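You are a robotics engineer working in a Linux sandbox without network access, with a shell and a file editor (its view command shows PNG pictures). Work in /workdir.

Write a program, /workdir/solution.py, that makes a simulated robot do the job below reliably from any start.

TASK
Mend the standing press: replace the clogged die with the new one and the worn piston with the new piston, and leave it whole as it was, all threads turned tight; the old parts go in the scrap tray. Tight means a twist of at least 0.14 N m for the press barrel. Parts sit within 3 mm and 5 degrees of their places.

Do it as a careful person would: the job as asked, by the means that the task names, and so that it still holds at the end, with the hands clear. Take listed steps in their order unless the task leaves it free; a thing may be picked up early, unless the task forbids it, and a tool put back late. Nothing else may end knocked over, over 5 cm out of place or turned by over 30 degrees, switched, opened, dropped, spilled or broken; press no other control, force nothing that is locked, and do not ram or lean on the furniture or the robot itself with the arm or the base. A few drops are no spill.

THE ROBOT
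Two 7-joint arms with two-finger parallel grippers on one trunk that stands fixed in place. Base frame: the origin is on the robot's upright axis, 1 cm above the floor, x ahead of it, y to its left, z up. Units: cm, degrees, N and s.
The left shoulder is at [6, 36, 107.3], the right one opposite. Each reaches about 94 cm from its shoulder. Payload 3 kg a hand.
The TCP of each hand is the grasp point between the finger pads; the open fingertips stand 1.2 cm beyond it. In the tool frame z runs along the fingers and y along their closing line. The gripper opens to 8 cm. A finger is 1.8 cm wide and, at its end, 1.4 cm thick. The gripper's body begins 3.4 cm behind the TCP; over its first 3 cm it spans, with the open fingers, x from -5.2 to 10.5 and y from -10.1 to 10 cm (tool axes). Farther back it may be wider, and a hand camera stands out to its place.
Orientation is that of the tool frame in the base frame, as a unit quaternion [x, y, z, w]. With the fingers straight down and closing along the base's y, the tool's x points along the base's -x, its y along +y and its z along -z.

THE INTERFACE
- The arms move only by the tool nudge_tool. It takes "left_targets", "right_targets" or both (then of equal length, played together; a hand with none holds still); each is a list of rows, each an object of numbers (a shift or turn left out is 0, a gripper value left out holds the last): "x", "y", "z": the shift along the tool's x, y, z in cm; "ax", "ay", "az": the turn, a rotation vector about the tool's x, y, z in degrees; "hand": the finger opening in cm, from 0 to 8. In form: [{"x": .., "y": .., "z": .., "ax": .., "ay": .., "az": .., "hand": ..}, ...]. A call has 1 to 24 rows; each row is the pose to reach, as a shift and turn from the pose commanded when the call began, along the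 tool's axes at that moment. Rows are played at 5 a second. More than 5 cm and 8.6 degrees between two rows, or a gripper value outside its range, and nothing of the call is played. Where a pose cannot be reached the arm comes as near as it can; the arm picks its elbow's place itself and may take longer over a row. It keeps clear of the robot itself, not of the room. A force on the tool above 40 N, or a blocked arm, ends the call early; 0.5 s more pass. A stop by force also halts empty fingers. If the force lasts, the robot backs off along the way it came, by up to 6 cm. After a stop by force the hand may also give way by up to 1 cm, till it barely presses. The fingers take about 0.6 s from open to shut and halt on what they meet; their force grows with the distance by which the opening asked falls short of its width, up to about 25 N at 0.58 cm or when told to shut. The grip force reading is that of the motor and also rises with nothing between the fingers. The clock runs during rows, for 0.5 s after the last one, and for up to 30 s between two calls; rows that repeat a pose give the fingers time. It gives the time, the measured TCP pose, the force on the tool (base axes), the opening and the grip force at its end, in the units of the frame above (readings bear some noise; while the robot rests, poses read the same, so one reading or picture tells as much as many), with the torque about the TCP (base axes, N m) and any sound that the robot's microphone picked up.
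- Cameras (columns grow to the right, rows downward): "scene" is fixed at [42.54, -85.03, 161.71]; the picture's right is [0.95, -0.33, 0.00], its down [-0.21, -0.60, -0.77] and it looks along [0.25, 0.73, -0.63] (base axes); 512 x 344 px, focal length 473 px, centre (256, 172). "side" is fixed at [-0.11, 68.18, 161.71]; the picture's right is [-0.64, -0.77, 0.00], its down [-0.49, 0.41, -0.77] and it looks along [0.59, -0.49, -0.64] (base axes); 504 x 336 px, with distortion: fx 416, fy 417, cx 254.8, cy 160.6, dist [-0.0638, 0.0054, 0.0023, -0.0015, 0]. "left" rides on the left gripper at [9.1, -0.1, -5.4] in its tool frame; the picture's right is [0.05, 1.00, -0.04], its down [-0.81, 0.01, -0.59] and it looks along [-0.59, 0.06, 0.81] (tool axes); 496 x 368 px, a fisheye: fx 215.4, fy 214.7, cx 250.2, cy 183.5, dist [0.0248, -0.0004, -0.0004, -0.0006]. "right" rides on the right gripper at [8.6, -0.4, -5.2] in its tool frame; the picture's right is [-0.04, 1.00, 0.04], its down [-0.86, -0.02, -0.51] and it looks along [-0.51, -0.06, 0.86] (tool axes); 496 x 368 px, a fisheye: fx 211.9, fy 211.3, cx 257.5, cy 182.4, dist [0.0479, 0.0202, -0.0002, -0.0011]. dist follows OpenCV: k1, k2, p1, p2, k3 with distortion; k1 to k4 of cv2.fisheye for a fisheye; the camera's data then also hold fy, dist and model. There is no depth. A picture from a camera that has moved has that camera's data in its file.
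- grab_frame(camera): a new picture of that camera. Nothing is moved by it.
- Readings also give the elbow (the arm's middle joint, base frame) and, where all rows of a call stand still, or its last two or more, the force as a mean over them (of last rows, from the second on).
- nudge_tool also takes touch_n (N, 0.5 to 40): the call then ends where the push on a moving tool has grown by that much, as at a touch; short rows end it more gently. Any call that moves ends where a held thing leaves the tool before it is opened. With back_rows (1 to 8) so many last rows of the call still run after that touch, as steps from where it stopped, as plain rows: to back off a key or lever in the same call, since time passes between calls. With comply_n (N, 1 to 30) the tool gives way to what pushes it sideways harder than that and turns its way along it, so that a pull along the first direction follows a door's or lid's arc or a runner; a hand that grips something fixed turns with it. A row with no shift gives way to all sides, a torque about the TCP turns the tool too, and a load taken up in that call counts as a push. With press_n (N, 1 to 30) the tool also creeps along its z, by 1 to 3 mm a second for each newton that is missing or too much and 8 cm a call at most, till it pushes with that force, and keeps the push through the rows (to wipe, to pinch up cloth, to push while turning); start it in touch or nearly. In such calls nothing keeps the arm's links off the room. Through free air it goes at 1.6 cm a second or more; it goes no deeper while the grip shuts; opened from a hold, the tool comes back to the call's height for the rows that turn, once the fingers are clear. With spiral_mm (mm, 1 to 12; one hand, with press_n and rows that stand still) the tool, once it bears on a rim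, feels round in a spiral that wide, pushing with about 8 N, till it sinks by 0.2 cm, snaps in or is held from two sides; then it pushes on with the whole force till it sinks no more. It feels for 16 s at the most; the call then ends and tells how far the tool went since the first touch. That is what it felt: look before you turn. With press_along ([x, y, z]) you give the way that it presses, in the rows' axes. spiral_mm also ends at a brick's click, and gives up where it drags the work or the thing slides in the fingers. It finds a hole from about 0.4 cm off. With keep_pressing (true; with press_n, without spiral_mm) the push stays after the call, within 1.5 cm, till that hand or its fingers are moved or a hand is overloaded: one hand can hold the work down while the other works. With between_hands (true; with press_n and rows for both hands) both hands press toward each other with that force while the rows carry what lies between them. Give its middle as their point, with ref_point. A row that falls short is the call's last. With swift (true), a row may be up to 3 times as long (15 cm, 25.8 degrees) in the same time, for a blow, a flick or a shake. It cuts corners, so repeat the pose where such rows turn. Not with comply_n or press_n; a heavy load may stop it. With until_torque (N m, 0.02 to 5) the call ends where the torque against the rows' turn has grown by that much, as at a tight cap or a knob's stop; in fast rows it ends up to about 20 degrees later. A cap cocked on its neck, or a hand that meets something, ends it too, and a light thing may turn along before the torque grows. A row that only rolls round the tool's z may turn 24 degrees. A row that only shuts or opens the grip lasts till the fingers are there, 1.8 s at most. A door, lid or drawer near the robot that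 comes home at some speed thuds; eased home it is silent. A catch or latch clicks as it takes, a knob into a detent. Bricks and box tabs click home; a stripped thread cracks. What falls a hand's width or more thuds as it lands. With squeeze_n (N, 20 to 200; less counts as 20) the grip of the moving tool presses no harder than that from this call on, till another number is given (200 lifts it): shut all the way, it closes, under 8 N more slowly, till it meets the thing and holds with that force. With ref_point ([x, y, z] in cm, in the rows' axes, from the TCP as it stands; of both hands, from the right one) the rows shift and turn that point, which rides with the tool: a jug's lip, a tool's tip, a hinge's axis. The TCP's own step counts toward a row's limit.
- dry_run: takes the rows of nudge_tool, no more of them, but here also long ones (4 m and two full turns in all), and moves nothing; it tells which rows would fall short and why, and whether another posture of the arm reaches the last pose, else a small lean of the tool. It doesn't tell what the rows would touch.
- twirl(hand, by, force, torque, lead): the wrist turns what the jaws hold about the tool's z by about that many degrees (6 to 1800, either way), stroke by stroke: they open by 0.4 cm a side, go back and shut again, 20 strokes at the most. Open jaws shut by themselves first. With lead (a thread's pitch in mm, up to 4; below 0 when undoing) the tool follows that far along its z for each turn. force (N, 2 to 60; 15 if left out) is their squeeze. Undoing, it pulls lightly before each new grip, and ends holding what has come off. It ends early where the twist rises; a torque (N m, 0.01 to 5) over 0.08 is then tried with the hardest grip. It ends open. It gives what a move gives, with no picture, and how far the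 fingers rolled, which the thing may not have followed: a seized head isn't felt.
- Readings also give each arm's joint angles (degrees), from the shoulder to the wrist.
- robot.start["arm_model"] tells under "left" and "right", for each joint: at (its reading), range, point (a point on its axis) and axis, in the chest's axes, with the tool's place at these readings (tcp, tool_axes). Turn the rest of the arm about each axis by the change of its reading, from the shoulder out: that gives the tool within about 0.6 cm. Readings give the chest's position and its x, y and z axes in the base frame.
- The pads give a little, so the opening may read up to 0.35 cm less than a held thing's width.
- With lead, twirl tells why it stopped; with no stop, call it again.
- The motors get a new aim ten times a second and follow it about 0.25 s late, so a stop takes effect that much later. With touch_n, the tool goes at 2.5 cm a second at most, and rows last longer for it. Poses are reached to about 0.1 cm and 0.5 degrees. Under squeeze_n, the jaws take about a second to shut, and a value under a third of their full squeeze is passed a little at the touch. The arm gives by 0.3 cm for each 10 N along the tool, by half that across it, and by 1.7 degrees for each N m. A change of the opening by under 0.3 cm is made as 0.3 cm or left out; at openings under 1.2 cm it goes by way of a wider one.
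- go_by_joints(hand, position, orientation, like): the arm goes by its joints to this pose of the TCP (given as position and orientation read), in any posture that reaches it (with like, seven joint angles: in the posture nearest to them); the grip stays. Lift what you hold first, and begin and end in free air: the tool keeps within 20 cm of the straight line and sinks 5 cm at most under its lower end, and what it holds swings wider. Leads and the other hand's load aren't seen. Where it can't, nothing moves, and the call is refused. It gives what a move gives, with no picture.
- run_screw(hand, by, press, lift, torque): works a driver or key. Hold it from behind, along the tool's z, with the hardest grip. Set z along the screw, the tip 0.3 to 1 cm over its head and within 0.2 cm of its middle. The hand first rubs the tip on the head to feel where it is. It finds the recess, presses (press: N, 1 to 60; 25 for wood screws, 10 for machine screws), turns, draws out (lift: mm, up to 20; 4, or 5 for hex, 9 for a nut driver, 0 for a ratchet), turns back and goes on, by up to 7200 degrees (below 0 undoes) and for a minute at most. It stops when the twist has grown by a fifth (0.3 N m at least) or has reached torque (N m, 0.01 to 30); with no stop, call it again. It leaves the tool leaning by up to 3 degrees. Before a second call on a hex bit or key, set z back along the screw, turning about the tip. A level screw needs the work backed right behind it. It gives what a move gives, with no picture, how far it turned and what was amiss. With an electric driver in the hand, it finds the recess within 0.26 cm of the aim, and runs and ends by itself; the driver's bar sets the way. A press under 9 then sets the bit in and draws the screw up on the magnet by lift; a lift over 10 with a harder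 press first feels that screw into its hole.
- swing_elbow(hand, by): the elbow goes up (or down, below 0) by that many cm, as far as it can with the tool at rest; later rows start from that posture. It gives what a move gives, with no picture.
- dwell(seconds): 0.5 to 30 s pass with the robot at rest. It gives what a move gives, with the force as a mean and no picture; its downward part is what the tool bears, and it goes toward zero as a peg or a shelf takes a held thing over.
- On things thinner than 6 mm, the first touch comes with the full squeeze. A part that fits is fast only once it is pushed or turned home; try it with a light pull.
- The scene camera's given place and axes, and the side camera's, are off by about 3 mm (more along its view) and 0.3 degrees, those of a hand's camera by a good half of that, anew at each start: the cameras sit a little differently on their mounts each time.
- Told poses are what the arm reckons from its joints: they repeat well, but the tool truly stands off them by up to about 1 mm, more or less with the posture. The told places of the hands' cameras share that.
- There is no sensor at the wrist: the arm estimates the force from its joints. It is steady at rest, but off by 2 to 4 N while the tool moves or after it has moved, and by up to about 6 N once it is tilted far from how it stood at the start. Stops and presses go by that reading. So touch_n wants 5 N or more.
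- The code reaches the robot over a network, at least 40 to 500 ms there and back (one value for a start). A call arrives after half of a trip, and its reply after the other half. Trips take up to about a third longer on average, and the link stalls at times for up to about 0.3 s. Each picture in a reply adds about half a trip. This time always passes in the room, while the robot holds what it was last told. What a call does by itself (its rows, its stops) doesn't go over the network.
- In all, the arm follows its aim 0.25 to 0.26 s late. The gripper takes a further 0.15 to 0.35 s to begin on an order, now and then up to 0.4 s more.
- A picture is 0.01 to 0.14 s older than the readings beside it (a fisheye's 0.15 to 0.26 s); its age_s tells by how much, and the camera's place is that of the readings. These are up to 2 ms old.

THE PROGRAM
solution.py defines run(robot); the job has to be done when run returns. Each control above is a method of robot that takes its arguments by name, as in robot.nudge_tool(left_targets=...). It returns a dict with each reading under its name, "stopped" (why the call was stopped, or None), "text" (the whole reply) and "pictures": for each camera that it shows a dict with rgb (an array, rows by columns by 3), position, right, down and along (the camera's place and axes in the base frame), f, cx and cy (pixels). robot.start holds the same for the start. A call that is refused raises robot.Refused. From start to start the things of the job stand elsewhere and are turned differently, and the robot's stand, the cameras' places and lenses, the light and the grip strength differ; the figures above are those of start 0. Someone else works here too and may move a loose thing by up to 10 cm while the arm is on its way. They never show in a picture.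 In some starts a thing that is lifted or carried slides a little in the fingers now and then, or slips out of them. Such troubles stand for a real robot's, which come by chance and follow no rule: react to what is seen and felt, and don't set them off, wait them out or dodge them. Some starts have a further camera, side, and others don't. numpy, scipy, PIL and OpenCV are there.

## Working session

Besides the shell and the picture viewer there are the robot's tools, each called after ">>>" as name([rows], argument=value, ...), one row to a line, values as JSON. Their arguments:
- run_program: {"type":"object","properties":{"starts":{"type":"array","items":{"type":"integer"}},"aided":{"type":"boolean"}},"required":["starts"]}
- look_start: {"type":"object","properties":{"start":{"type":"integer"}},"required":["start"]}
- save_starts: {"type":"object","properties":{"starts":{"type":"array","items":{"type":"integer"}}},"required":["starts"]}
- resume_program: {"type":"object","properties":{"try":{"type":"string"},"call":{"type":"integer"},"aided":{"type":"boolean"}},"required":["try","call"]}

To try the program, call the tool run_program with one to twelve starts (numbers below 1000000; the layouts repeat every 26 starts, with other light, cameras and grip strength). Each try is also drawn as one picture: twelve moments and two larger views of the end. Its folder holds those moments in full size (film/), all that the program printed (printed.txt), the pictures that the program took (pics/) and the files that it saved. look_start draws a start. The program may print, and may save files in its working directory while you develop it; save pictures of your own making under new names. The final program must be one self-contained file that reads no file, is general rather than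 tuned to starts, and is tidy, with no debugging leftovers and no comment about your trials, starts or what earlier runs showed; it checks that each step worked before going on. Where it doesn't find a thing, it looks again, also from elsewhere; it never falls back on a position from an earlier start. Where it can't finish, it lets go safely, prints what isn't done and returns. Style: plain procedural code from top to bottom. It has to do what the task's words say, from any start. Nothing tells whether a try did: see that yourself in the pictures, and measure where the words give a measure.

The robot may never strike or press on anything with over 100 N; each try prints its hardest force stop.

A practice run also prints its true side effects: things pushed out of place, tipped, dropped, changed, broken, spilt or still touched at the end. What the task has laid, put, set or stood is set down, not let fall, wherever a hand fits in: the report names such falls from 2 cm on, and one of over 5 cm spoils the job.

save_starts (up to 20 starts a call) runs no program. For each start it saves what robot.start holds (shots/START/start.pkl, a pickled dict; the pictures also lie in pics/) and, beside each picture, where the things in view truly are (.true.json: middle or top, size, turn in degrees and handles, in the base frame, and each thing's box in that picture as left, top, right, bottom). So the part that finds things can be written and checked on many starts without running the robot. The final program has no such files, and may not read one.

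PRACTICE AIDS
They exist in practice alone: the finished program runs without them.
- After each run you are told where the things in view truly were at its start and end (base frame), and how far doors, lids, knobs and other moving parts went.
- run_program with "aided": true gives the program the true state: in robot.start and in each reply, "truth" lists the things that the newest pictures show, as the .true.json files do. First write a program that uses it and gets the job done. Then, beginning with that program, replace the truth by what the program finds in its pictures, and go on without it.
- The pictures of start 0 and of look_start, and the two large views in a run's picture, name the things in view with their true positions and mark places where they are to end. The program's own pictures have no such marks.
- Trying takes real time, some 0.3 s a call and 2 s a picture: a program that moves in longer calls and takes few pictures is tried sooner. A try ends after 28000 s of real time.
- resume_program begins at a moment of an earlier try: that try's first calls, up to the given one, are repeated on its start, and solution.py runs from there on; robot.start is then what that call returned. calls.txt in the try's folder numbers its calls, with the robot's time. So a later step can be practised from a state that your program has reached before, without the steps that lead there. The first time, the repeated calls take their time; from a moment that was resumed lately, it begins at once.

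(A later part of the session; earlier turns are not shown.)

```bash
cd /workdir && ls && wc -l src/*.py && cat src/e_plan.py
```

```text
crop.py
dev
mk.sh
mont.py
pics
runs
shots
solution.py
src
start0
v
  161 src/a_motion.py
  195 src/b_vision.py
   94 src/c_fit.py
  351 src/d_find.py
  339 src/e_plan.py
  242 src/f_watch.py
  534 src/g_job.py
 1916 total


# ---------------------------------------------------------------- choosing poses and ways

def hand_balls(width):
    """Balls (x, y, z, radius) in tool axes that cover the fingers, the body and the camera."""
    fingers = [(x, side * (width / 2 + y), z, radius) for side in (-1, 1) for x, y, z, radius in
               ((-0.35, 0.7, 0.5, 0.72), (0.35, 0.7, 0.5, 0.72), (0, 1.15, -0.7, 1.15), (0, 1.9, -2.4, 1.5))]
    body = [(0, y, -5.6, 2.3) for y in range(-8, 9, 2)] + [(0, y, -8.5, 3.1) for y in (-7, -3.5, 0, 3.5, 7)]
    extras = [(-3, -0.8, -6, 2.3), (-3, 0.8, -6, 2.3), (9.2, 0, -5.6, 2.3), (10.3, 0, -7.3, 2.4), (6, 0, -9.5, 2),
              (0, 0, -13.7, 4.5), (0, 0, -19.7, 5), (0, 0, -24.2, 5)]
    return np.array(fingers), np.array(body + extras)


def arm_posture(hand, points, axes):
    """For tool poses: the wrist's distance from the shoulder, its roll and twist, and balls over the forearm."""
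    along, shoulder = axes[:, :, 2], SHOULDER[hand]
    flange, elbow = points - 20.7 * along, shoulder + 30 * UP
    for _ in range(3):
        outward = unit(np.cross(along, np.cross(flange - elbow, along)))
        wrist = flange - 8.8 * outward
        stretch, way = length(wrist - shoulder), unit(wrist - shoulder)
        bend = np.arccos(np.clip((39.28 ** 2 + stretch ** 2 - 32.66 ** 2) / (78.56 * stretch), -1, 1))[:, None] + 0.212
        forearm = way * np.cos(bend) - unit(UP - way[:, 2:] * way) * np.sin(bend)
        elbow = wrist - 38.4 * forearm
    inner = np.cross(along, outward) * SIDE[hand]
    roll = np.degrees(np.arctan2((axes[:, :, 0] * inner).sum(1), -(axes[:, :, 0] * outward).sum(1)))
    back, aside, radii = np.array([(0, 0, 5), (0, 4, 5), (0, 8.2, 5), (22.5, 0, 6), (18, 5, 5),
                                   (5, 9.5, 3), (8, 9, 3), (11, 8.5, 3), (14, 8, 3)]).T
    middles = wrist[:, None] - back[:, None] * forearm[:, None] + aside[:, None] * inner[:, None]
    yaw = wrist_yaw(hand, points, axes)
    return stretch, yaw + wrap(roll - yaw), wrap(roll - yaw), middles, radii


def pose_costs(hand, points, axes, width, obstacles, load=None, margin=0.0):
    """How unwelcome each tool pose is; infinite where it is out of reach or within margin of something."""
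    stretch, roll, twist, arm, arm_radii = arm_posture(hand, points, axes)
    strain = ramp(stretch, 68.5, 71.2) + 2 * ramp(stretch, 70.8, 71.2) + 10 * ramp(np.abs(twist), 20, 110) ** 2
    strain += 6 * ramp(roll, -160, -200) * length(axes[:, :2, 2])
    costs = np.where((stretch < 71.2) & (roll > -200) & (roll < 110) & (roll - twist < 122), strain, np.inf)
    able = np.isfinite(costs)
    fingers, body = hand_balls(width)
    balls = np.vstack([fingers, body] + ([] if load is None else [load]))
    middles = np.concatenate([points[able, None] + balls[:, :3] @ axes[able].transpose(0, 2, 1), arm[able]], 1)
    radii = np.r_[balls[:, 3], arm_radii]
    least = np.repeat(np.maximum([0.05, 0.4, 1.0], margin), [len(fingers), len(balls) - len(fingers), len(arm_radii)])
    gaps = middles[..., 2] - radii - cell.table
    # The chart gives only the most that clutter may stand, so a low ball is likelier to meet it.
    depths = [map_value(cell.clutter, middles, np.round(share * radii).astype(int)) - gaps for share in (0.0, 0.5, 1.0)]
    clutter = (np.clip(depths, 0, 4) * (1 + 0.8 * ramp(gaps, 9, 3))).max(2, initial=0).sum(0)
    for item in obstacles:
        near = length(middles - item["point"]) - radii < (23 if item["shape"] in ("stand", "bar", "tray") else 11)
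        gaps[near] = np.minimum(gaps[near], distance(item, middles[near]) - np.broadcast_to(radii, near.shape)[near])
    tight = ramp(gaps, 2 * least + 0.9 - margin, least) ** 2
    # The arm picks its own elbow, so the place of a twisted wrist is less sure.
    costs[able] += np.clip(np.abs(twist[able]) / 8 - gaps[:, len(balls):].min(1), 0, 6)
    costs[able] += np.where((gaps > least).all(1), 0.6 * clutter + 0.5 * tight[:, :len(fingers)].sum(1)
                            + 3 * tight[:, len(fingers):].max(1), np.inf)
    return costs


def repeat_costs(points, axes):
    """A pose that has been tried in vain is unwelcome, as are those like it, and after two tries ruled out."""
    tries, alike = (sum((length(points - point) < reach) & ((axes * tried).sum((-1, -2)) > 2.7) for point, tried in cell.tried)
                    for reach in (1.5, 7.0))
    return np.where(tries < 2, 2 * (tries + alike), np.inf)


def grasp_for(shape, pitch, low=False):
    """A part gripped with its axis pitched against the fingers: its place and axes in the tool, and its width."""
    size = cell.scale
    pinch, depth, width = {"die": (UP * (0.55 - 0.3 * size), 0.85, 3.0),
                           "piston": (UP * -1.5, 0.45, 2.38) if low else (UP * 2.8 * size, 0.45, 3.0),
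                           "barrel": (UP * -2.3, 0.45, 4.44) if low else (UP * (3.4 * size - 0.45), 0.75, 3.06),
                           "bar": (np.array([8.0 - ROD_X * size, 0.0, 0.0]), 0.75, 3.0)}[shape]
    axes = turn([0, pitch, 0]) @ facing(0)
    return UP * depth - axes @ pinch, axes, width * size


def slid(grasp, shift, pitch):
    """A grasp after the part has shifted, in tool axes, and pitched about the pads."""
    pads, axes = 0.7 * UP, turn([0, pitch, 0])
    return pads + axes @ (grasp[0] + shift - pads), axes @ grasp[1], grasp[2]


def bar_grasps():
    """Deep and shallow grasps all along the bar, for one that lies awkwardly."""
    middle = 0.75 * UP, facing(0), 3.0 * cell.scale
    return [slid(middle, [x, 0, z], pitch) for x in np.linspace(-11, 11, 9) for z in (0, 0.45) for pitch in range(-30, 31, 15)]


def holds(hand, name, places, grasp, spare=1.5):
    """The cheapest way to come down on each of the places (cost, item) with this grasp, best first."""
    if not places:
        return []
    spins = turn(np.arange(0.0, 360.0, 180 if name == "bar" else 10 if len(places) == 1 else 20)[:, None] * UP)
    axes = (np.array([item["axes"] for _, item in places])[:, None] @ spins @ grasp[1].T).reshape(-1, 3, 3)
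    points = np.repeat([item["point"] for _, item in places], len(spins), 0) - axes @ grasp[0]
    lean = np.degrees(np.arccos(np.clip(-axes[:, 2, 2], -1, 1)))
    costs = np.repeat([cost for cost, _ in places], len(spins)) + np.where(lean < 62, lean / 25, np.inf)
    costs += 6 * np.abs(axes[:, 2, 1]) + np.abs(arm_posture(hand, points, axes)[1] + 20) / 400
    costs += 3 * ramp(abs(grasp[0][0]), 4.5, 11)
    costs += repeat_costs(points, axes)
    if name == "bar":
        # Each hand keeps to its own end of the bar, so that the bar goes back the same way round.
        own_end = SIDE[hand] * (spins @ grasp[1].T)[:, 0, 0] > 0
        costs += np.tile(np.where(own_end, 0, 6 if len(places) == 1 else np.inf), len(places))
    width = grasp[2] + spare
    for rise in (0.0, 2.0, 4.5, 8.0):
        able = np.isfinite(costs)
        costs[able] += (0.3 if rise else 1) * pose_costs(hand, points[able] + rise * UP, axes[able], width, other_things(name))
    corners = [[x, y * grasp[2] / 2, FINGERTIP] for x in (-0.9, 0.9) for y in (-1, 1)]
    able = np.isfinite(costs)
    tips = points[able, None] + corners @ axes[able].transpose(0, 2, 1)
    gaps = np.min([tips[..., 2] - cell.table] + [distance(item, tips) for item in other_things(name)], 0)
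    costs[able] += np.where((gaps > 0.06).all(1), 0, np.inf)
    best = costs.reshape(len(places), -1).argmin(1) + np.arange(len(places)) * len(spins)
    return [dict(cost=costs[k], hand=hand, point=points[k], axes=axes[k], width=width, grasp=grasp,
                 item=places[k // len(spins)][1]) for k in best[np.argsort(costs[best])] if np.isfinite(costs[k])]


def picks(name, hands, grasps):
    """The ways to take hold of a part where it lies, best first."""
    item, found = cell.things[name], []
    for hand in hands:
        for grasp in grasps:
            ways = [hold for spare in (2.2, 1.1)
                    for hold in holds(hand, name, [(0.3 * (hand == "right") + 2.2 - spare, item)], grasp, spare)]
            found += sorted(ways, key=lambda hold: hold["cost"])[:1]
    return sorted(found, key=lambda hold: hold["cost"])


def best_transfer(name, places):
    """The cheapest hold of a part with which the same hand can set it on one of the places."""
    best = dict(cost=np.inf)
    if not places:
        return best
    shape, tilts = PARTS[name][0], np.array([tilt(cell.things[name]), tilt(places[0][1])])
    pitches = [pitch for pitch in range(-180, 180, 10) if np.abs(abs(pitch) - tilts).max() < 62]
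    grasps = [grasp_for(shape, pitch) for pitch in pitches]
    if name == "bar" and name not in cell.mounted:
        grasps = bar_grasps()
    elif tilts.min() > 45:
        grasps += [grasp_for(shape, pitch, True) for pitch in pitches]
        grasps += [slid(grasp, 0.45 * UP, 0) for grasp in grasps]
    for pick in picks(name, SIDE, grasps):
        hopeful = [place for place in places if pick["cost"] + place[0] < best["cost"]]
        for put in holds(pick["hand"], name, hopeful, pick["grasp"])[:1]:
            best = min(best, dict(pick, cost=pick["cost"] + put["cost"]), key=lambda hold: hold["cost"])
    return best


def nudges(item):
    """How shut fingers can shift a part: the point touched, the heading, how far the part goes, and if it rolls."""
    rim, level = edge_points(item, 1.0), item["point"][2] + 0.6 if on_edge(item) else lowest(item) + 0.5
    if item["shape"] == "bar":
        aims = [(yaw, x) for yaw in (90, 270) for x in range(-8, 9, 2)] + [(0, 0), (180, 0)] * (not on_edge(item))
    else:
        aims = [(yaw, 0) for yaw in range(0, 360, 18)]
    for yaw, x in aims:
        way = heading(yaw + bearing(item["axes"][:, 0 if item["shape"] == "bar" else 2]))
        back = at_height(to_base(item, [x, 0, 0]), level) + ((rim - item["point"]) @ way).min() * way
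        yield back, way, 2.5 if on_edge(item) else 4.5, False
        if item["shape"] in ("piston", "barrel") and abs(tilt(item) - 90) < 20 and yaw % 180 == 90:
            for _, middle, half in item["solids"][:2]:
                yield to_base(item, middle) + UP * half[0] * cell.scale, way, 1.6, True


def pushes(name):
    """The ways to push or roll a part toward more room, as (cost, hand, start, shift, axes, rolls), best first."""
    item, others, rim, found = cell.things[name], other_things(name), edge_points(cell.things[name], 1.0), []
    clearing = (ndimage.distance_transform_edt(cell.bare) - ndimage.distance_transform_edt(~cell.bare)) * MAP_STEP
    for touch, way, far, rolls in nudges(item):
        track = rim + np.linspace(0, far, 4)[:, None, None] * way
        rooms = np.min([distance(other, track) for other in others], 0)
        crowding = (np.clip(1 - np.minimum(rooms, map_value(clearing, track)) / 5, 0, 2) ** 2).mean(1)
        cost = 25 * (crowding[-1] - crowding[0]) + 20 * ramp(rooms.min() - min(rooms[0].min(), 0), -0.1, -0.5)
        cost += abs(np.cross(way, touch - item["point"])[2]) / 8 + 10 * (1 - map_value(cell.top, rim + 9 * way).mean())
        for hand, about, lean in itertools.product(SIDE, range(0, 360, 45), (-15, 0, 15)):
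            behind, travel = (0.7, 2 * far) if rolls else (2.7 if about % 180 else 1.4, far + 0.5)
            start = touch + FINGERTIP * UP - behind * way
            points = start + np.vstack([np.outer([8, 4.5, 2, 0.3], UP), np.outer(np.linspace(0, travel, 5), way)])
            axes = np.array([facing(bearing(way) + about, lean * np.cross(UP, way))] * len(points))
            costs = np.r_[pose_costs(hand, points[:4], axes[:4], 0, [item]), pose_costs(hand, points, axes, 0, others)]
            costs += 12 * ramp(map_value(cell.clutter, start, 0) + cell.table - touch[2], 0, 2) + repeat_costs(start, axes[0])
            found.append((cost + costs.max() + abs(lean) / 10, hand, start, travel * way, axes[0], rolls))
    return sorted((push for push in found if push[0] < 16), key=lambda push: push[0])


def resting(item, axes, points, floor):
    """Copies of the item with these axes that rest on a floor over each of the points."""
    item = dict(item, axes=axes)
    z = floor + item["point"][2] - lowest(item)
    return [dict(item, point=at_height(point, z)) for point in points]


def bare_spots(name, lying):
    """Places on the bare table, as (cost, item), that have room for a part."""
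    item, cells = cell.things[name], map_points(cell.table)
    edge = ndimage.distance_transform_edt(cell.top) * MAP_STEP
    room = ndimage.distance_transform_edt(cell.bare | (edge < 1.5) & cell.top.any(0)) * MAP_STEP
    for other in other_things(name):
        gap = distance(other, cells + UP * (3.5 if other["shape"] == "stand" else 1.0))
        room = np.minimum(room, gap - (0 if other["shape"] in ("tray", "block", "bar") else 1.2))
    cells = cells[::4, ::4][((length(cells - cell.things["stand"]["point"]) < 45) & (edge > 3.5))[::4, ::4]]
    base = 2.5 * ramp(map_value(edge, cells), 10 if name == "bar" else 16, 3) + length(cells - cell.things["stand"]["point"]) / 25
    if name == "barrel" and "new die" not in cell.mounted:
        base += 3 * ramp(length(cells - cell.things["new die"]["point"]), 14, 7)
    if name == "bar":
        ways, half = [turn(UP * yaw) @ cell.things["stand"]["axes"] for yaw in range(0, 360, 10)], 12.5
    elif lying:
        tip = {"die": 35, "piston": 88, "barrel": 97}[item["shape"]]
        ways, half = [turn(UP * yaw) @ turn([0, tip, 0]) for yaw in range(0, 360, 20)], 3.0
    else:
        ways, half = [np.eye(3)], 0.0
    places = []
    for axes in ways:
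        spine = cells + np.linspace(-half, half, 15)[:, None, None] * axes[:, 2 if lying else 0] * cell.scale
        least = map_value(room, spine).min(0)
        costs = base + 3 * ramp(least, 5.5, 2.1) ** 2 + 12 * (map_value(edge, spine) < 1.5).mean(0)
        free = least > (2.8 if name == "barrel" else 2.1)
        places += zip(costs[free], resting(item, axes, cells[free], cell.table))
    return sorted(places, key=lambda place: place[0])[:250 * len(ways)]


def handy(name, places, pitch):
    """The places from which the hand that next needs the part can take it, with the cost of that."""
    users = [nearer_hand(cell.things["tray"]["point"])] if name in SCRAP else fitters()
    usable = [(0.6 * hold["cost"] + 4 * k, hold["item"]) for k, user in enumerate(users)
              for hold in holds(user, name, places, grasp_for(PARTS[name][0], pitch))]
    return sorted(usable, key=lambda place: place[0])[:200]


def table_places(name):
    """Where a part may stand on the table, and where it may be laid so that a later grasp can stand it up."""
    standing, lying = handy(name, bare_spots(name, False), 0), []
    if name == "bar":
        return standing, lying
    spots = bare_spots(name, True)
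    for hand, pitch in itertools.product(SIDE, (30, 40, 50, 60)):
        grasp = grasp_for(PARTS[name][0], pitch)
        for put in holds(hand, name, standing, grasp)[:1]:
            lying += [(hold["cost"] + put["cost"], hold["item"]) for hold in holds(hand, name, spots, grasp)[:80]]
    # Where the first grasp reaches none of those, a place will do from which it can be laid anew.
    detour = min((cost for cost, _ in lying), default=0) + 5 + 5 * len(cell.layings)
    lying += [(cost + detour, item) for cost, item in handy(name, spots, 90)]
    # Laying it as it has lain before leads nowhere.
    for old in (cell.things[name], *cell.layings):
        lying = [(cost + 6 * (length(item["point"] - old["point"]) < 4 and item["axes"][:, 2] @ old["axes"][:, 2] > 0.9), item)
                 for cost, item in lying]
    return standing, lying


def fitters():
    """The hands that reach the press with their fingers straight down."""
    point = to_base(cell.things["stand"], [UP * NECK_TOP, UP * (ROD_TOP + 6)])
    return [hand for hand in SIDE if arm_posture(hand, point, np.array([facing(0)] * 2))[0].max() < 70.8]


def nearer_hand(point):
    return min(SHOULDER, key=lambda hand: length(point - SHOULDER[hand]))


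def tray_places(name, lying=False):
    """Free spots on the scrap tray's floor, as (cost, item). The piston leaves a way in for the die."""
    tray, item, places = cell.things["tray"], cell.things[name], []
    spots = np.mgrid[-1:1.1:0.5, -1:1.1:0.5, 0:1].reshape(3, -1).T
    points = to_base(tray, spots * (tray["solids"][0][2] - (4.8 if lying else 3.2)))
    outward = bearing(tray["point"] - SHOULDER[nearer_hand(tray["point"])])
    if lying:
        ways, points = [turn(UP * yaw) @ turn([0, 88, 0]) for yaw in range(0, 360, 45)], points[[0, 4, 20, 24]]
    else:
        ways = [turn(heading(outward - 90) * tip) for tip in ((0, 12, 24) if name == "clogged die" else (0,))]
    for axes in ways:
        for place in resting(item, axes, points, cell.table + 0.45):
            rim = edge_points(place, 0.8)
            gap = min(distance(other, rim).min() for other in other_things(name, "tray"))
            if gap > 0.6:
                places.append((2 * ramp(gap, 2.5, 0.6), place))
    if name == "worn piston":
        for k, (cost, cell.things[name]) in enumerate(places):
            later = tray_places("clogged die")
            costs = [hold["cost"] for hand in SIDE for pitch in (-20, 0, 20)
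                     for hold in holds(hand, "clogged die", later, grasp_for("die", pitch))]
            places[k] = cost + min(costs, default=15), cell.things[name]
        cell.things[name] = item
    return places


def outlooks(hand, target, count, height):
    """Upright tool poses, at least height over the table, that show a point from different sides."""
    yaws, backs, heights = np.mgrid[0:360:15, -4:17:4, height:33:3].reshape(3, -1).astype(float)
    ways = np.array([heading(yaw) for yaw in yaws])
    points = at_height(target, cell.table) - backs[:, None] * ways + heights[:, None] * UP
    axes = turn(yaws[:, None] * UP) @ facing(0)
    eyes = points - 9 * ways + 5 * UP
    sights = unit(eyes - target)
    costs = (heights - height) / 6 + np.abs(backs) / 6 + 3 * ramp(sights[:, 2], 0.7, 0.4)
    costs += np.abs(arm_posture(hand, points, axes)[1] - cell.reading[hand + "_joint angles"][6]) / 300
    others = other_things(carried(hand))
    for item in others:
        if distance(item, target) > 1.5:
            costs += 6 * screened(item, target, eyes, -1.0)
    for rise in (-1.5, 3.0):
        costs += pose_costs(hand, points + rise * UP, axes, opening(hand), others, load_balls(hand), 0.6)
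    poses = []
    while len(poses) < count and np.isfinite(costs).any():
        k = costs.argmin()
        poses.append((points[k], axes[k]))
        costs += 5 * ramp(length(sights - sights[k]), 0.6, 0.0)
    return poses


def carried(hand):
    return cell.held["name"] if cell.held and cell.held["hand"] == hand else None


def in_hand(grasp, pose):
    """The held part as it lies in the room with the tool at this pose."""
    return dict(cell.things[cell.held["name"]], point=pose[0] + pose[1] @ grasp[0], axes=pose[1] @ grasp[1])


def load_balls(hand):
    if not carried(hand):
        return None
    points = edge_points(in_hand(cell.held["grasp"], (np.zeros(3), np.eye(3))), 1.5)
    return np.c_[points, np.full(len(points), 0.5)]


def cruise_height(hand, start, end):
    """The least height to which the ends of a straight way must be raised for the hand and its load to pass."""
    top = cell.table + ROD_TOP * cell.scale + 11
    for z in np.arange(min(start[0][2], end[0][2]), top, 1.5):
        first, last = ((at_height(point, max(z, point[2])), axes) for point, axes in (start, end))
        points, axes = map(np.array, zip(first, *line(hand, first, last, 1.0, 5.0)))
        costs = pose_costs(hand, points, axes, opening(hand), other_things(carried(hand)), load_balls(hand), 1.1)
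        if np.isfinite(costs).all() and costs.max() < max(costs[0], costs[-1]) + 0.3:
            return z
    return top
```

```bash
cd /workdir && cat src/g_job.py
```

```text
# ---------------------------------------------------------------- taking up and setting down

def fit_grasp(view, grasp, spread):
    """Fit the held part in a view: along the tool's x and y, downward, and in pitch. Gives the grasp and its match."""
    point, axes = view["tool"]
    ways = np.array([[1, 0, 0], [0, 1, 0], -axes[2] * [1, 0, 1]])
    (item,), share = fit(lambda n: [in_hand(slid(grasp, n[:3] @ ways, n[3]), view["tool"])], spread, [view],
                         other_things(cell.held["name"]), (6, 4, 3, 2), 0.15)
    return ((item["point"] - point) @ axes, axes.T @ item["axes"], grasp[2]), share


def note_grasp(name, hand):
    """Measure how a part that still rests on its support lies in the shut fingers."""
    view, item = look(hand), cell.things[name]
    point, axes = view["tool"]
    # The pads centre the part between them and square it up.
    axis = item["axes"][:, 2] @ axes
    lie = same_way(turn([0, np.degrees(np.arctan2(-axis[0], -axis[2])), 0]) @ facing(0), axes.T @ item["axes"])
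    cell.held = dict(name=name, hand=hand, grasp=((item["point"] - point) @ axes * [1, 0, 1], lie, opening(hand)))
    cell.held["grasp"] = fit_grasp(view, cell.held["grasp"], [0.02, 0.005, 1e-4, 1e-4])[0]
    cell.held["seen"] = fit_grasp(view, cell.held["grasp"], [1e-4, 0.01, 0.2, 1e-4])[0]


def check_grasp(view):
    """See whether the held part has slid in the fingers since it was last seen. Gives how far."""
    name, hand, grasp, before = (cell.held[key] for key in ("name", "hand", "grasp", "seen"))
    if opening(hand) < grasp[2] - 1.0:
        raise Mishap(f"the {name} has slipped out")
    down = -view["tool"][1][2] * [1, 0, 1]
    choices = [(before, 0.0, fit_grasp(view, before, [0.01, 0.02, 0.01, 0.1])[1])]
    for pitch, freedom, doubt in ((0, 1e-4, 0.08), (0, 5, 0.15), (-12, 5, 0.2), (12, 5, 0.2)):
        for drop in (-0.3, 0.0, 0.3, 0.6, 0.9):
            after, share = fit_grasp(view, slid(before, drop * down, pitch), [1e-4, 0.01, 0.2, freedom])
            tipped = length(turn_vector(after[1] @ before[1].T))
            # A slight pitch shows reliably only on the long bar.
            if name == "bar" or not 0.1 < tipped < 4.5:
                choices.append((after, length(after[0] - before[0]) + 0.05 * tipped, share - doubt))
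    after, slide, _ = max(choices, key=lambda choice: choice[2])
    if slide > 0.15:
        change = after[1] @ before[1].T
        cell.held.update(grasp=(after[0] + change @ (grasp[0] - before[0]), change @ grasp[1], grasp[2]), seen=after)
    cell.things[name] = in_hand(cell.held["grasp"], view["tool"])
    return slide


def back_off(name, hand, why):
    """Give up a grasp that has failed; the part is to be looked at anew."""
    rise(hand, 4)
    cell.fumbles += 1
    cell.lost.append(name)
    raise Mishap(why)


def wrist_allows(hold):
    """Try the way to a leaning pose without moving. One that the joints don't allow is ruled out."""
    hand, point, axes = hold["hand"], hold["point"], hold["axes"]
    if length(swing(-UP, axes[:, 2])) < 12:
        return True
    park(OTHER[hand])
    way = line(hand, cell.aim[hand], (point + 4 * UP, axes), 6.0, 20.0)
    if "fall short" not in cell.robot.dry_run(**call_rows(hand, way))["text"]:
        return True
    cell.tried += [(point, axes)] * 2
    return False


def reach_for(name, hold):
    """Bring the open fingers round a part, after a last look at it."""
    hand, before = hold["hand"], cell.things[name]
    if not wrist_allows(hold):
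        raise Mishap(f"the wrist can't get to the {name} that way")
    # A try that ends on the way there counts twice.
    cell.tried += [(hold["point"], hold["axes"])] * 2
    grip(hand, hold["width"])
    travel(hand, hold["point"] + 4 * UP, hold["axes"])
    cell.tried.pop()
    review(look(hand), name)
    change = cell.things[name]["axes"] @ before["axes"].T
    point, axes = cell.things[name]["point"] + change @ (hold["point"] - before["point"]), change @ hold["axes"]
    if move(hand, point + 3 * UP, axes) or move(hand, point, axes, step=0.2, touch_n=7):
        back_off(name, hand, f"the hand met something on its way to the {name}")
    settle(hand, point, axes, 0.06)


def pick(name, hold):
    """Grip a part and lift it clear of its place."""
    hand = hold["hand"]
    if cell.fumbles > (hold["cost"] < 20):
        shove(name)
    reach_for(name, hold)
    if abs(grip(hand, 0) + 0.1 - hold["grasp"][2]) > 0.45:
        grip(hand, hold["width"])
        back_off(name, hand, f"the fingers missed the {name}")
    cell.tried.pop()
    note_grasp(name, hand)
    draw_out(name, hand)


def draw_out(name, hand):
    """Lift the gripped part straight up, out of the press if it is in it."""
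    depth = RIM[PARTS[name][0]] * cell.scale * in_press(name)
    vars(cell).update(mounted=[other for other in cell.mounted if other != name], fumbles=0, retakes=0)
    stop = move(hand, cell.aim[hand][0] + UP * (depth + 2.5), step=0.4)
    if stop:
        raise Mishap(f"lifting the {name} was stopped ({stop})")


def aligned(goal):
    """The tool pose, near the present one, that brings the held part to the goal."""
    offset, lie, _ = cell.held["grasp"]
    axes = cell.aim[cell.held["hand"]][1]
    axes = turn(swing((axes @ lie)[:, 2], goal["axes"][:, 2])) @ axes
    if goal["shape"] == "bar":
        axes = turn(UP * wrap(2 * (bearing(goal["axes"][:, 0]) - bearing((axes @ lie)[:, 0]))) / 2) @ axes
    return goal["point"] - axes @ offset, axes


def release():
    """Let go of the held part where it rests, and draw the fingers off it."""
    name, hand, grasp = (cell.held[key] for key in ("name", "hand", "grasp"))
    if opening(hand) < grasp[2] - 1.0:
        raise Mishap(f"the {name} has slipped out")
    cell.things[name] = in_hand(grasp, tool(hand))
    grip(hand, grasp[2] + 0.6)
    grip(hand, grasp[2] + 1.5)
    cell.held = None
    rise(hand, 4)


def set_down(places):
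    """Set the held part on the best of the places. Tells whether there was a way to."""
    name, hand = cell.held["name"], cell.held["hand"]
    for _ in range(8):
        puts = holds(hand, name, places, cell.held["grasp"])
        if not puts:
            return False
        if not wrist_allows(puts[0]):
            continue
        goal = puts[0]["item"]
        travel(hand, puts[0]["point"] + 4 * UP, puts[0]["axes"])
        view = look(hand)
        slide = check_grasp(view)
        review(view, *["tray"][:int(in_tray(goal))])
        if slide > 0.4:
            continue
        point, axes = aligned(goal)
        move(hand, point + 3 * UP, axes)
        if abs(lower(hand, point, axes, 0.9)) < 0.7:
            release()
            cell.things[name] = dict(goal, point=at_height(cell.things[name]["point"], goal["point"][2]))
            if tilt(goal) > 1 and not study(name, goal) or tilt(goal) < 1 and not refit(name, [look(hand)]):
                seek(name)
            return True
        rise(hand, 4)
        places = [place for place in places if length(place[1]["point"] - goal["point"]) > 2.5]
    raise Mishap(f"no firm place was found for the {name}")


def transfer(name, *choices):
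    """Move a part to the best place of the first list of places that can be used. Tells whether there was a way to."""
    if not cell.held:
        ways = [best_transfer(name, places) for places in choices]
        costs = [way["cost"] + (2 + 2 * len(cell.layings)) * rank for rank, way in enumerate(ways)]
        if np.isinf(min(costs)):
            return False
        old = cell.things[name]
        pick(name, ways[np.argmin(costs)])
        cell.layings += [old] * np.argmin(costs)
    return any(set_down(places) for places in choices)


def shove(name):
    """With shut fingers, push or roll a loose part that is hard to grasp into the open. A bar on its edge topples."""
    cell.fumbles = 0
    for _, hand, start, shift, axes, rolls in [] if in_press(name) else pushes(name)[:1]:
        cell.tried.append((start, axes))
        cell.lost.append(name)
        grip(hand, 0)
        travel(hand, start + 4 * UP, axes)
        if lower(hand, start, axes, 0.3 * rolls) < 0.45:
            move(hand, cell.aim[hand][0] + shift, step=0.2, touch_n=8)
        rise(hand, 4)
        raise Mishap(f"the {name} had to be pushed free")


def in_press(name):
    return length(cell.things[name]["point"] - seat(name)["point"]) < 3


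def in_tray(item):
    tray = cell.things["tray"]
    return (np.abs(to_own(tray, item["point"])) < tray["solids"][0][2] + [-1.5, -1.5, 5]).all()


# ---------------------------------------------------------------- the steps of the job

# The barrel's thread: how far above its seat it begins, its pitch, and the twist in N m that counts as tight.
THREAD, LEAD, TIGHT = 0.45, 0.15, 0.14


def put_aside(name):
    """Stand a part on the table; if no grasp allows that, lay it or push it so that the next one does."""
    standing, lying = table_places(name)
    if transfer(name, standing, lying):
        return
    # Fingers that reach below the held part meet the table first.
    raised = [(cost + 9 * gap, shifted([item], gap * UP)[0]) for gap in (0.5, 1.0, 1.5) for cost, item in standing[:50]]
    if cell.held and set_down(raised):
        return seek(name)
    if not cell.held:
        shove(name)
        cell.lost.append(name)
    raise Mishap(f"there is no way to move the {name} as it lies")


def scrap(name):
    """Put an old part in the tray, by way of the table if need be, and see that it is there.

    One that has fallen in is taken up again and set down properly, if a few tries allow that.
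    """
    for _ in range(4):
        if not cell.held and in_tray(cell.things[name]) and cell.retakes <= 0:
            return review(views_round(cell.things[name]["point"], 1, 13)[0], name, "tray")
        cell.retakes -= 1
        if not transfer(name, tray_places(name, name == "worn piston" and tilt(cell.things[name]) > 45)):
            put_aside(name)
    raise Mishap(f"the {name} isn't in the tray")


def roll(hand, by, rows, **options):
    """Turn the tool about its own axis, clockwise from above. Gives the stop."""
    rows = [{"az": by * k / rows} for k in range(1, rows + 1)]
    cell.reading = cell.robot.nudge_tool(**{hand + "_targets": rows}, **options)
    cell.aim[hand] = tool(hand)
    return cell.reading["stopped"]


def regrip_barrel(hand, raised, by, squeeze=HARDEST):
    """Wind the open hand back far enough for a turn by this angle, and grip the barrel again."""
    offset, _, width = grasp_for("barrel", 0)
    point = seat("barrel")["point"] + UP * (offset[2] + raised)
    yaw = bearing(point - SHOULDER[hand]) - 45 * SIDE[hand] + by / 2
    move(hand, point + 0.3 * UP, facing(yaw_and_lean(hand, *tool(hand))[0]))
    back = yaw_and_lean(hand, *tool(hand))[0] - yaw
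    roll(hand, back, int(abs(back) / 20) + 1)
    settle(hand, point, facing(yaw), 0.06)
    if abs(grip(hand, 0, squeeze) + 0.1 - width) > 0.45:
        leave_barrel(hand)
        raise Mishap("the fingers missed the barrel")


def reach_barrel():
    """Bring a hand's open fingers round the mounted barrel. Gives that hand."""
    ways = picks("barrel", fitters()[:1], [grasp_for("barrel", 0)])
    if not ways:
        raise Stuck("the barrel is out of reach")
    reach_for("barrel", dict(ways[0], point=ways[0]["point"] + THREAD * UP))
    return ways[0]["hand"]


def leave_barrel(hand):
    grip(hand, 4.8)
    rise(hand, 4)


def stroke(hand, sense, raised, squeeze, bear):
    """Turn the barrel by one swing of the wrist, or till its thread holds.

    The hand bears down with a share of its squeeze, so that the pads skid before the loose press
    turns along. Gives the angle turned, and the twist at the end: the moment's drop on letting go.
    """
    regrip_barrel(hand, raised, 250 * sense, squeeze)
    push = dict(press_n=max(2.0, bear * cell.reading[hand + "_finger_force"]))
    limit = dict(until_torque=0.27) if sense > 0 else {}
    roll(hand, 0, 4, **push)
    moments = [sense * cell.reading[hand + "_moment"][2]]
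    while len(moments) < 9 and moments[-1] < np.median(moments[:-1] or moments) + 0.25:
        stop = roll(hand, 30 * sense, 4, **push, **limit)
        if stop:
            roll(hand, 12 * sense, 10, **push)
            break
        moments.append(sense * cell.reading[hand + "_moment"][2])
    borne = cell.reading[hand + "_moment"][2]
    grip(hand, opening(hand) + 1.6)
    twist = sense * (borne - cell.reading[hand + "_moment"][2])
    if twist > 0.1:
        review(look(hand), "stand")
    return 30 * (len(moments) - 1), twist


def comes_free(hand):
    """Lift the barrel a little. Keeps hold of it if the press stays behind, and tells so."""
    regrip_barrel(hand, THREAD - 0.3, 0)
    cell.things["barrel"] = shifted([seat("barrel")], THREAD * UP)[0]
    note_grasp("barrel", hand)
    move(hand, cell.aim[hand][0] + 0.7 * UP, step=0.15)
    stand = shifted([cell.things["stand"]], 0.35 * UP)
    (seen,), _ = fit(lambda n: shifted(stand, n), [0.2, 0.2, 0.5], [look(hand)], [cell.things["barrel"]], (9, 6, 4, 2))
    if seen["point"][2] > cell.table + 0.35:
        move(hand, cell.aim[hand][0] - 0.7 * UP, step=0.15)
        grip(hand, 4.8)
        cell.held = None
    return bool(cell.held)


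def unscrew(name):
    """Undo the barrel till it lifts off without the press."""
    if name not in cell.mounted:
        return
    hand, turned, holds_fast = reach_barrel(), 0.0, 0
    for _ in range(24):
        angle, twist = stroke(hand, -1, min(THREAD, LEAD * turned / 360), HARDEST, (0.3, 0.45, 0.12)[holds_fast % 3])
        if twist > 0.1:
            holds_fast += 1
        else:
            turned += angle
        if turned > 360 * (THREAD / LEAD + 0.7) and comes_free(hand):
            return draw_out(name, hand)
    leave_barrel(hand)
    raise Stuck("the barrel doesn't come off")


def proven_tight(twists):
    """Whether one twist is well over the measure, or, after five tries, the best three are over it."""
    return max(twists, default=0) > TIGHT + 0.08 or len(twists) > 4 and np.mean(sorted(twists)[-3:]) > TIGHT + 0.03


def tighten(name):
    """Set the barrel on, run it down its thread till it holds, and prove its twist and its height."""
    install(name)
    hand, turned, twists = reach_barrel(), 0.0, []
    for _ in range(30):
        effort = (HARDEST, 0.15) if len(twists) > 1 else (28, 0.33)
        angle, twist = stroke(hand, 1, max(0.0, THREAD - LEAD * turned / 360), *effort)
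        turned += angle
        if twist > 0.1:
            twists.append(twist)
        if proven_tight(twists) or len(twists) > 7 or turned > 2400:
            break
    leave_barrel(hand)
    if not proven_tight(twists) or height_over_seat(name, hand) > 0.22:
        unscrew(name)
        put_aside(name)
        raise Mishap("the barrel didn't run down tight")


def likeliest_spot(seen, misses):
    """Where to try a part's foot: near where its mate is seen, away from where it has met the rim."""
    spots = seen + np.dstack([*np.mgrid[-0.4:0.41:0.02, -0.4:0.41:0.02], np.zeros((41, 41))])
    odds = 1 / (1 + (length(spots - seen) / 0.13) ** 2) ** 2
    for miss in misses:
        odds *= 0.07 + ramp(length((spots - miss)[..., :2]), 0.04, 0.12)
    return spots.reshape(-1, 3)[ndimage.gaussian_filter(odds, 2).argmax()]


def centre_over(spot):
    """Trim the tool's place till the held part's foot stands over a spot."""
    hand = cell.held["hand"]
    for _ in range(4):
        error = at_height(spot - end_of(in_hand(cell.held["grasp"], tool(hand)), -1), 0)
        if length(error) > 0.03:
            play(hand, [(cell.aim[hand][0] + 0.8 * error, cell.aim[hand][1])])


def sink(hand, z):
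    """Feel straight down for something at the tool height z. Gives how far above it the tool stopped."""
    return lower(hand, at_height(cell.aim[hand][0], z), cell.aim[hand][1], 0.55)


def squarely_held():
    """Whether the held part lies upright, and deep enough in the fingers to be pushed on."""
    offset, lie, _ = cell.held["grasp"]
    return lie[2, 2] < -np.cos(np.radians(6)) and offset[2] < grasp_for(PARTS[cell.held["name"]][0], 0)[0][2] + 0.3


def true_seat(name, view):
    """A part's seat, placed by the very edges that it has to meet, so that the camera's errors cancel."""
    neck = dict(cell.things["stand"], solids=[cylinder(1.84, (4.6, NECK_TOP)), hole(1.62, NECK_TOP)])
    parts = press_parts() if name == "bar" else [neck, *press_parts()[1:]]
    items, _ = fit(lambda n: shifted(parts, [n[0], n[1], 0]), [0.02, 0.02], [view],
                   other_things("stand"), (3, 2, 2), 0.15)
    return shifted([seat(name)], items[0]["point"] - neck["point"])[0]


def mate(name):
    """Try the held part on its mate, a little to one side each time, and push it home. Tells whether it went."""
    hand, shape = cell.held["hand"], PARTS[name][0]
    rim, landing = RIM[shape] * cell.scale, THREAD * (shape == "barrel")
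    hover = rim + (2.5 if shape == "barrel" else 1.7)
    ways = holds(hand, name, [(0, shifted([seat(name)], landing * UP)[0])], cell.held["grasp"], 1.0)
    if not ways:
        return False
    point, axes = ways[0]["point"], ways[0]["axes"]
    # The bar hides the press from straight above.
    aside = 7 * (shape == "bar") * axes[:, 1] * np.sign(axes[:, 1] @ (point - SHOULDER[hand]))
    misses, levels = [], []
    for _ in range(24):
        if len(levels) % 8 == 0 or levels[-1] > 0.25:
            travel(hand, point + UP * hover + aside, axes)
            view, levels = look(hand), []
            check_grasp(view)
            review(view, "stand")
            if not squarely_held():
                return False
            goal = true_seat(name, view)
            point, axes = aligned(goal)
            move(hand, point + UP * hover, axes, step=1.0)
        spot = likeliest_spot(end_of(goal, -1), misses)
        if not move(hand, point + spot - end_of(goal, -1) + UP * (rim + 0.45), axes, step=0.15, touch_n=7):
            centre_over(spot)
            sink(hand, point[2] + rim)
        height = tool(hand)[0][2] - point[2] - rim
        if height < max([-0.06] + levels) - 0.18 and abs(sink(hand, point[2] + landing)) < 0.22:
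            release()
            return True
        # An earlier touch that went deeper than this one was no miss.
        if levels and -0.25 < levels[-1] < height - 0.18:
            misses.pop()
        levels.append(height)
        misses.append(end_of(in_hand(cell.held["grasp"], tool(hand)), -1))
        move(hand, at_height(tool(hand)[0], point[2] + rim + max(height, 0) + 0.4), step=0.4)
    rise(hand, 2)
    return False


def height_over_seat(name, hand):
    """Feel how far the top of a part in the press stands above where it belongs."""
    return feel(hand, end_of(seat(name), 1))


def install(name):
    """Take a part upright, by way of the table if need be, seat it in the press and feel that it is home."""
    shape = PARTS[name][0]
    for _ in range(7):
        if name in cell.mounted:
            return
        if not cell.held and tilt(cell.things[name]) < 3:
            ways = [way for hand in fitters() for way in picks(name, [hand], [grasp_for(shape, 0)])]
            if ways:
                pick(name, ways[0])
        hand = cell.held and cell.held["hand"]
        if not (hand and squarely_held() and mate(name)):
            put_aside(name)
            continue
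        height = 0.0 if name == "barrel" else height_over_seat(name, hand)
        if abs(height) > 0.22:
            cell.things[name] = shifted([seat(name)], height * UP)[0]
            cell.lost += [name] if height < 0 or shape == "die" else []
            raise Mishap(f"the {name} isn't felt in its seat")
        cell.mounted.append(name)
        cell.things[name] = seat(name)
    raise Mishap(f"the {name} doesn't go in")


def inspect(name):
    """See from above that the press is whole, with its topmost part lying true."""
    install(name)
    views = views_round(cell.things["stand"]["point"], 3, 24)
    item, match = judge(name, seat(name), views, [0.3, 0.3, 0.3, 2, 2, 2])
    if not refit_press(views) or match < 0.42:
        cell.lost += ["stand", name] if match < 0.42 else ["stand"]
        raise Mishap("the press isn't seen whole")
    if length(item["point"] - seat(name)["point"]) > 0.45 or length(turn_vector(item["axes"].T @ seat(name)["axes"])) > 4:
        cell.mounted.remove(name)
        cell.things[name] = item
        raise Mishap(f"the {name} lies askew")


def recover():
    """Catch up with what a mishap left: a part gone from the fingers, or things gone from their places."""
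    if cell.held:
        name, hand, grasp = (cell.held[key] for key in ("name", "hand", "grasp"))
        cell.things[name] = in_hand(grasp, tool(hand))
        if grip(hand, 0) < grasp[2] - 1.0:
            cell.held, cell.retakes = None, 5
            cell.lost.append(name)
            rise(hand, 6)
    while cell.lost:
        name = cell.lost[0]
        last = cell.things[name]["point"]
        seek(name)
        if name in cell.things and length(cell.things[name]["point"] - last) < 0.8:
            cell.unmoved.add(name)
        del cell.lost[0]


def persevere(step, *names):
    """Do a step, and try it again after a mishap."""
    vars(cell).update(tried=[], fumbles=0, layings=[])
    for _ in range(40):
        try:
            recover()
            return step(*names)
        except Mishap as mishap:
            print(f"{step.__name__} {' '.join(names)}: {mishap}")
    raise Stuck("too many tries")


def let_go():
    """Set down what is held: on a free spot of the table, or else on what lies under it."""
    cell.lost = []
    try:
        if cell.held:
            persevere(put_aside, cell.held["name"])
    except Stuck:
        if cell.held:
            hand = cell.held["hand"]
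            move(hand, at_height(cell.aim[hand][0], cell.table + 1.5), step=0.3, touch_n=6)
            release()


def run(robot):
    vars(cell).update(robot=robot, reading=robot.start, scale=1.0, things={}, clutter=np.zeros((7, *MAP_SIZE)),
                      mounted=["bar", "worn piston", "barrel", "clogged die"], held=None, lost=[],
                      unmoved=set(), retakes=0, casts={hand: [[0, 0]] for hand in SIDE})
    cell.aim = {hand: tool(hand) for hand in SIDE}
    steps = [(survey,), (find, "tray"), (find, "new piston"), (find, "new die"),
             (put_aside, "bar"), (scrap, "worn piston"), (unscrew, "barrel"), (put_aside, "barrel"),
             (scrap, "clogged die"), (install, "new die"), (tighten, "barrel"), (install, "new piston"),
             (install, "bar"), (inspect, "bar"), (scrap, "worn piston"), (scrap, "clogged die")]
    try:
        while steps:
            persevere(*steps[0])
            del steps[0]
        print("The press is mended.")
    except Exception as trouble:
        print(f"Stopped, as {trouble}. Not done:", ", ".join(" ".join([step.__name__, *names]) for step, *names in steps))
    for step, *names in ((let_go,), (park, "left"), (park, "right")) if cell.things else ():
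        try:
            step(*names)
        except Exception as trouble:
            print(f"The hands aren't cleared, as {trouble}.")
```

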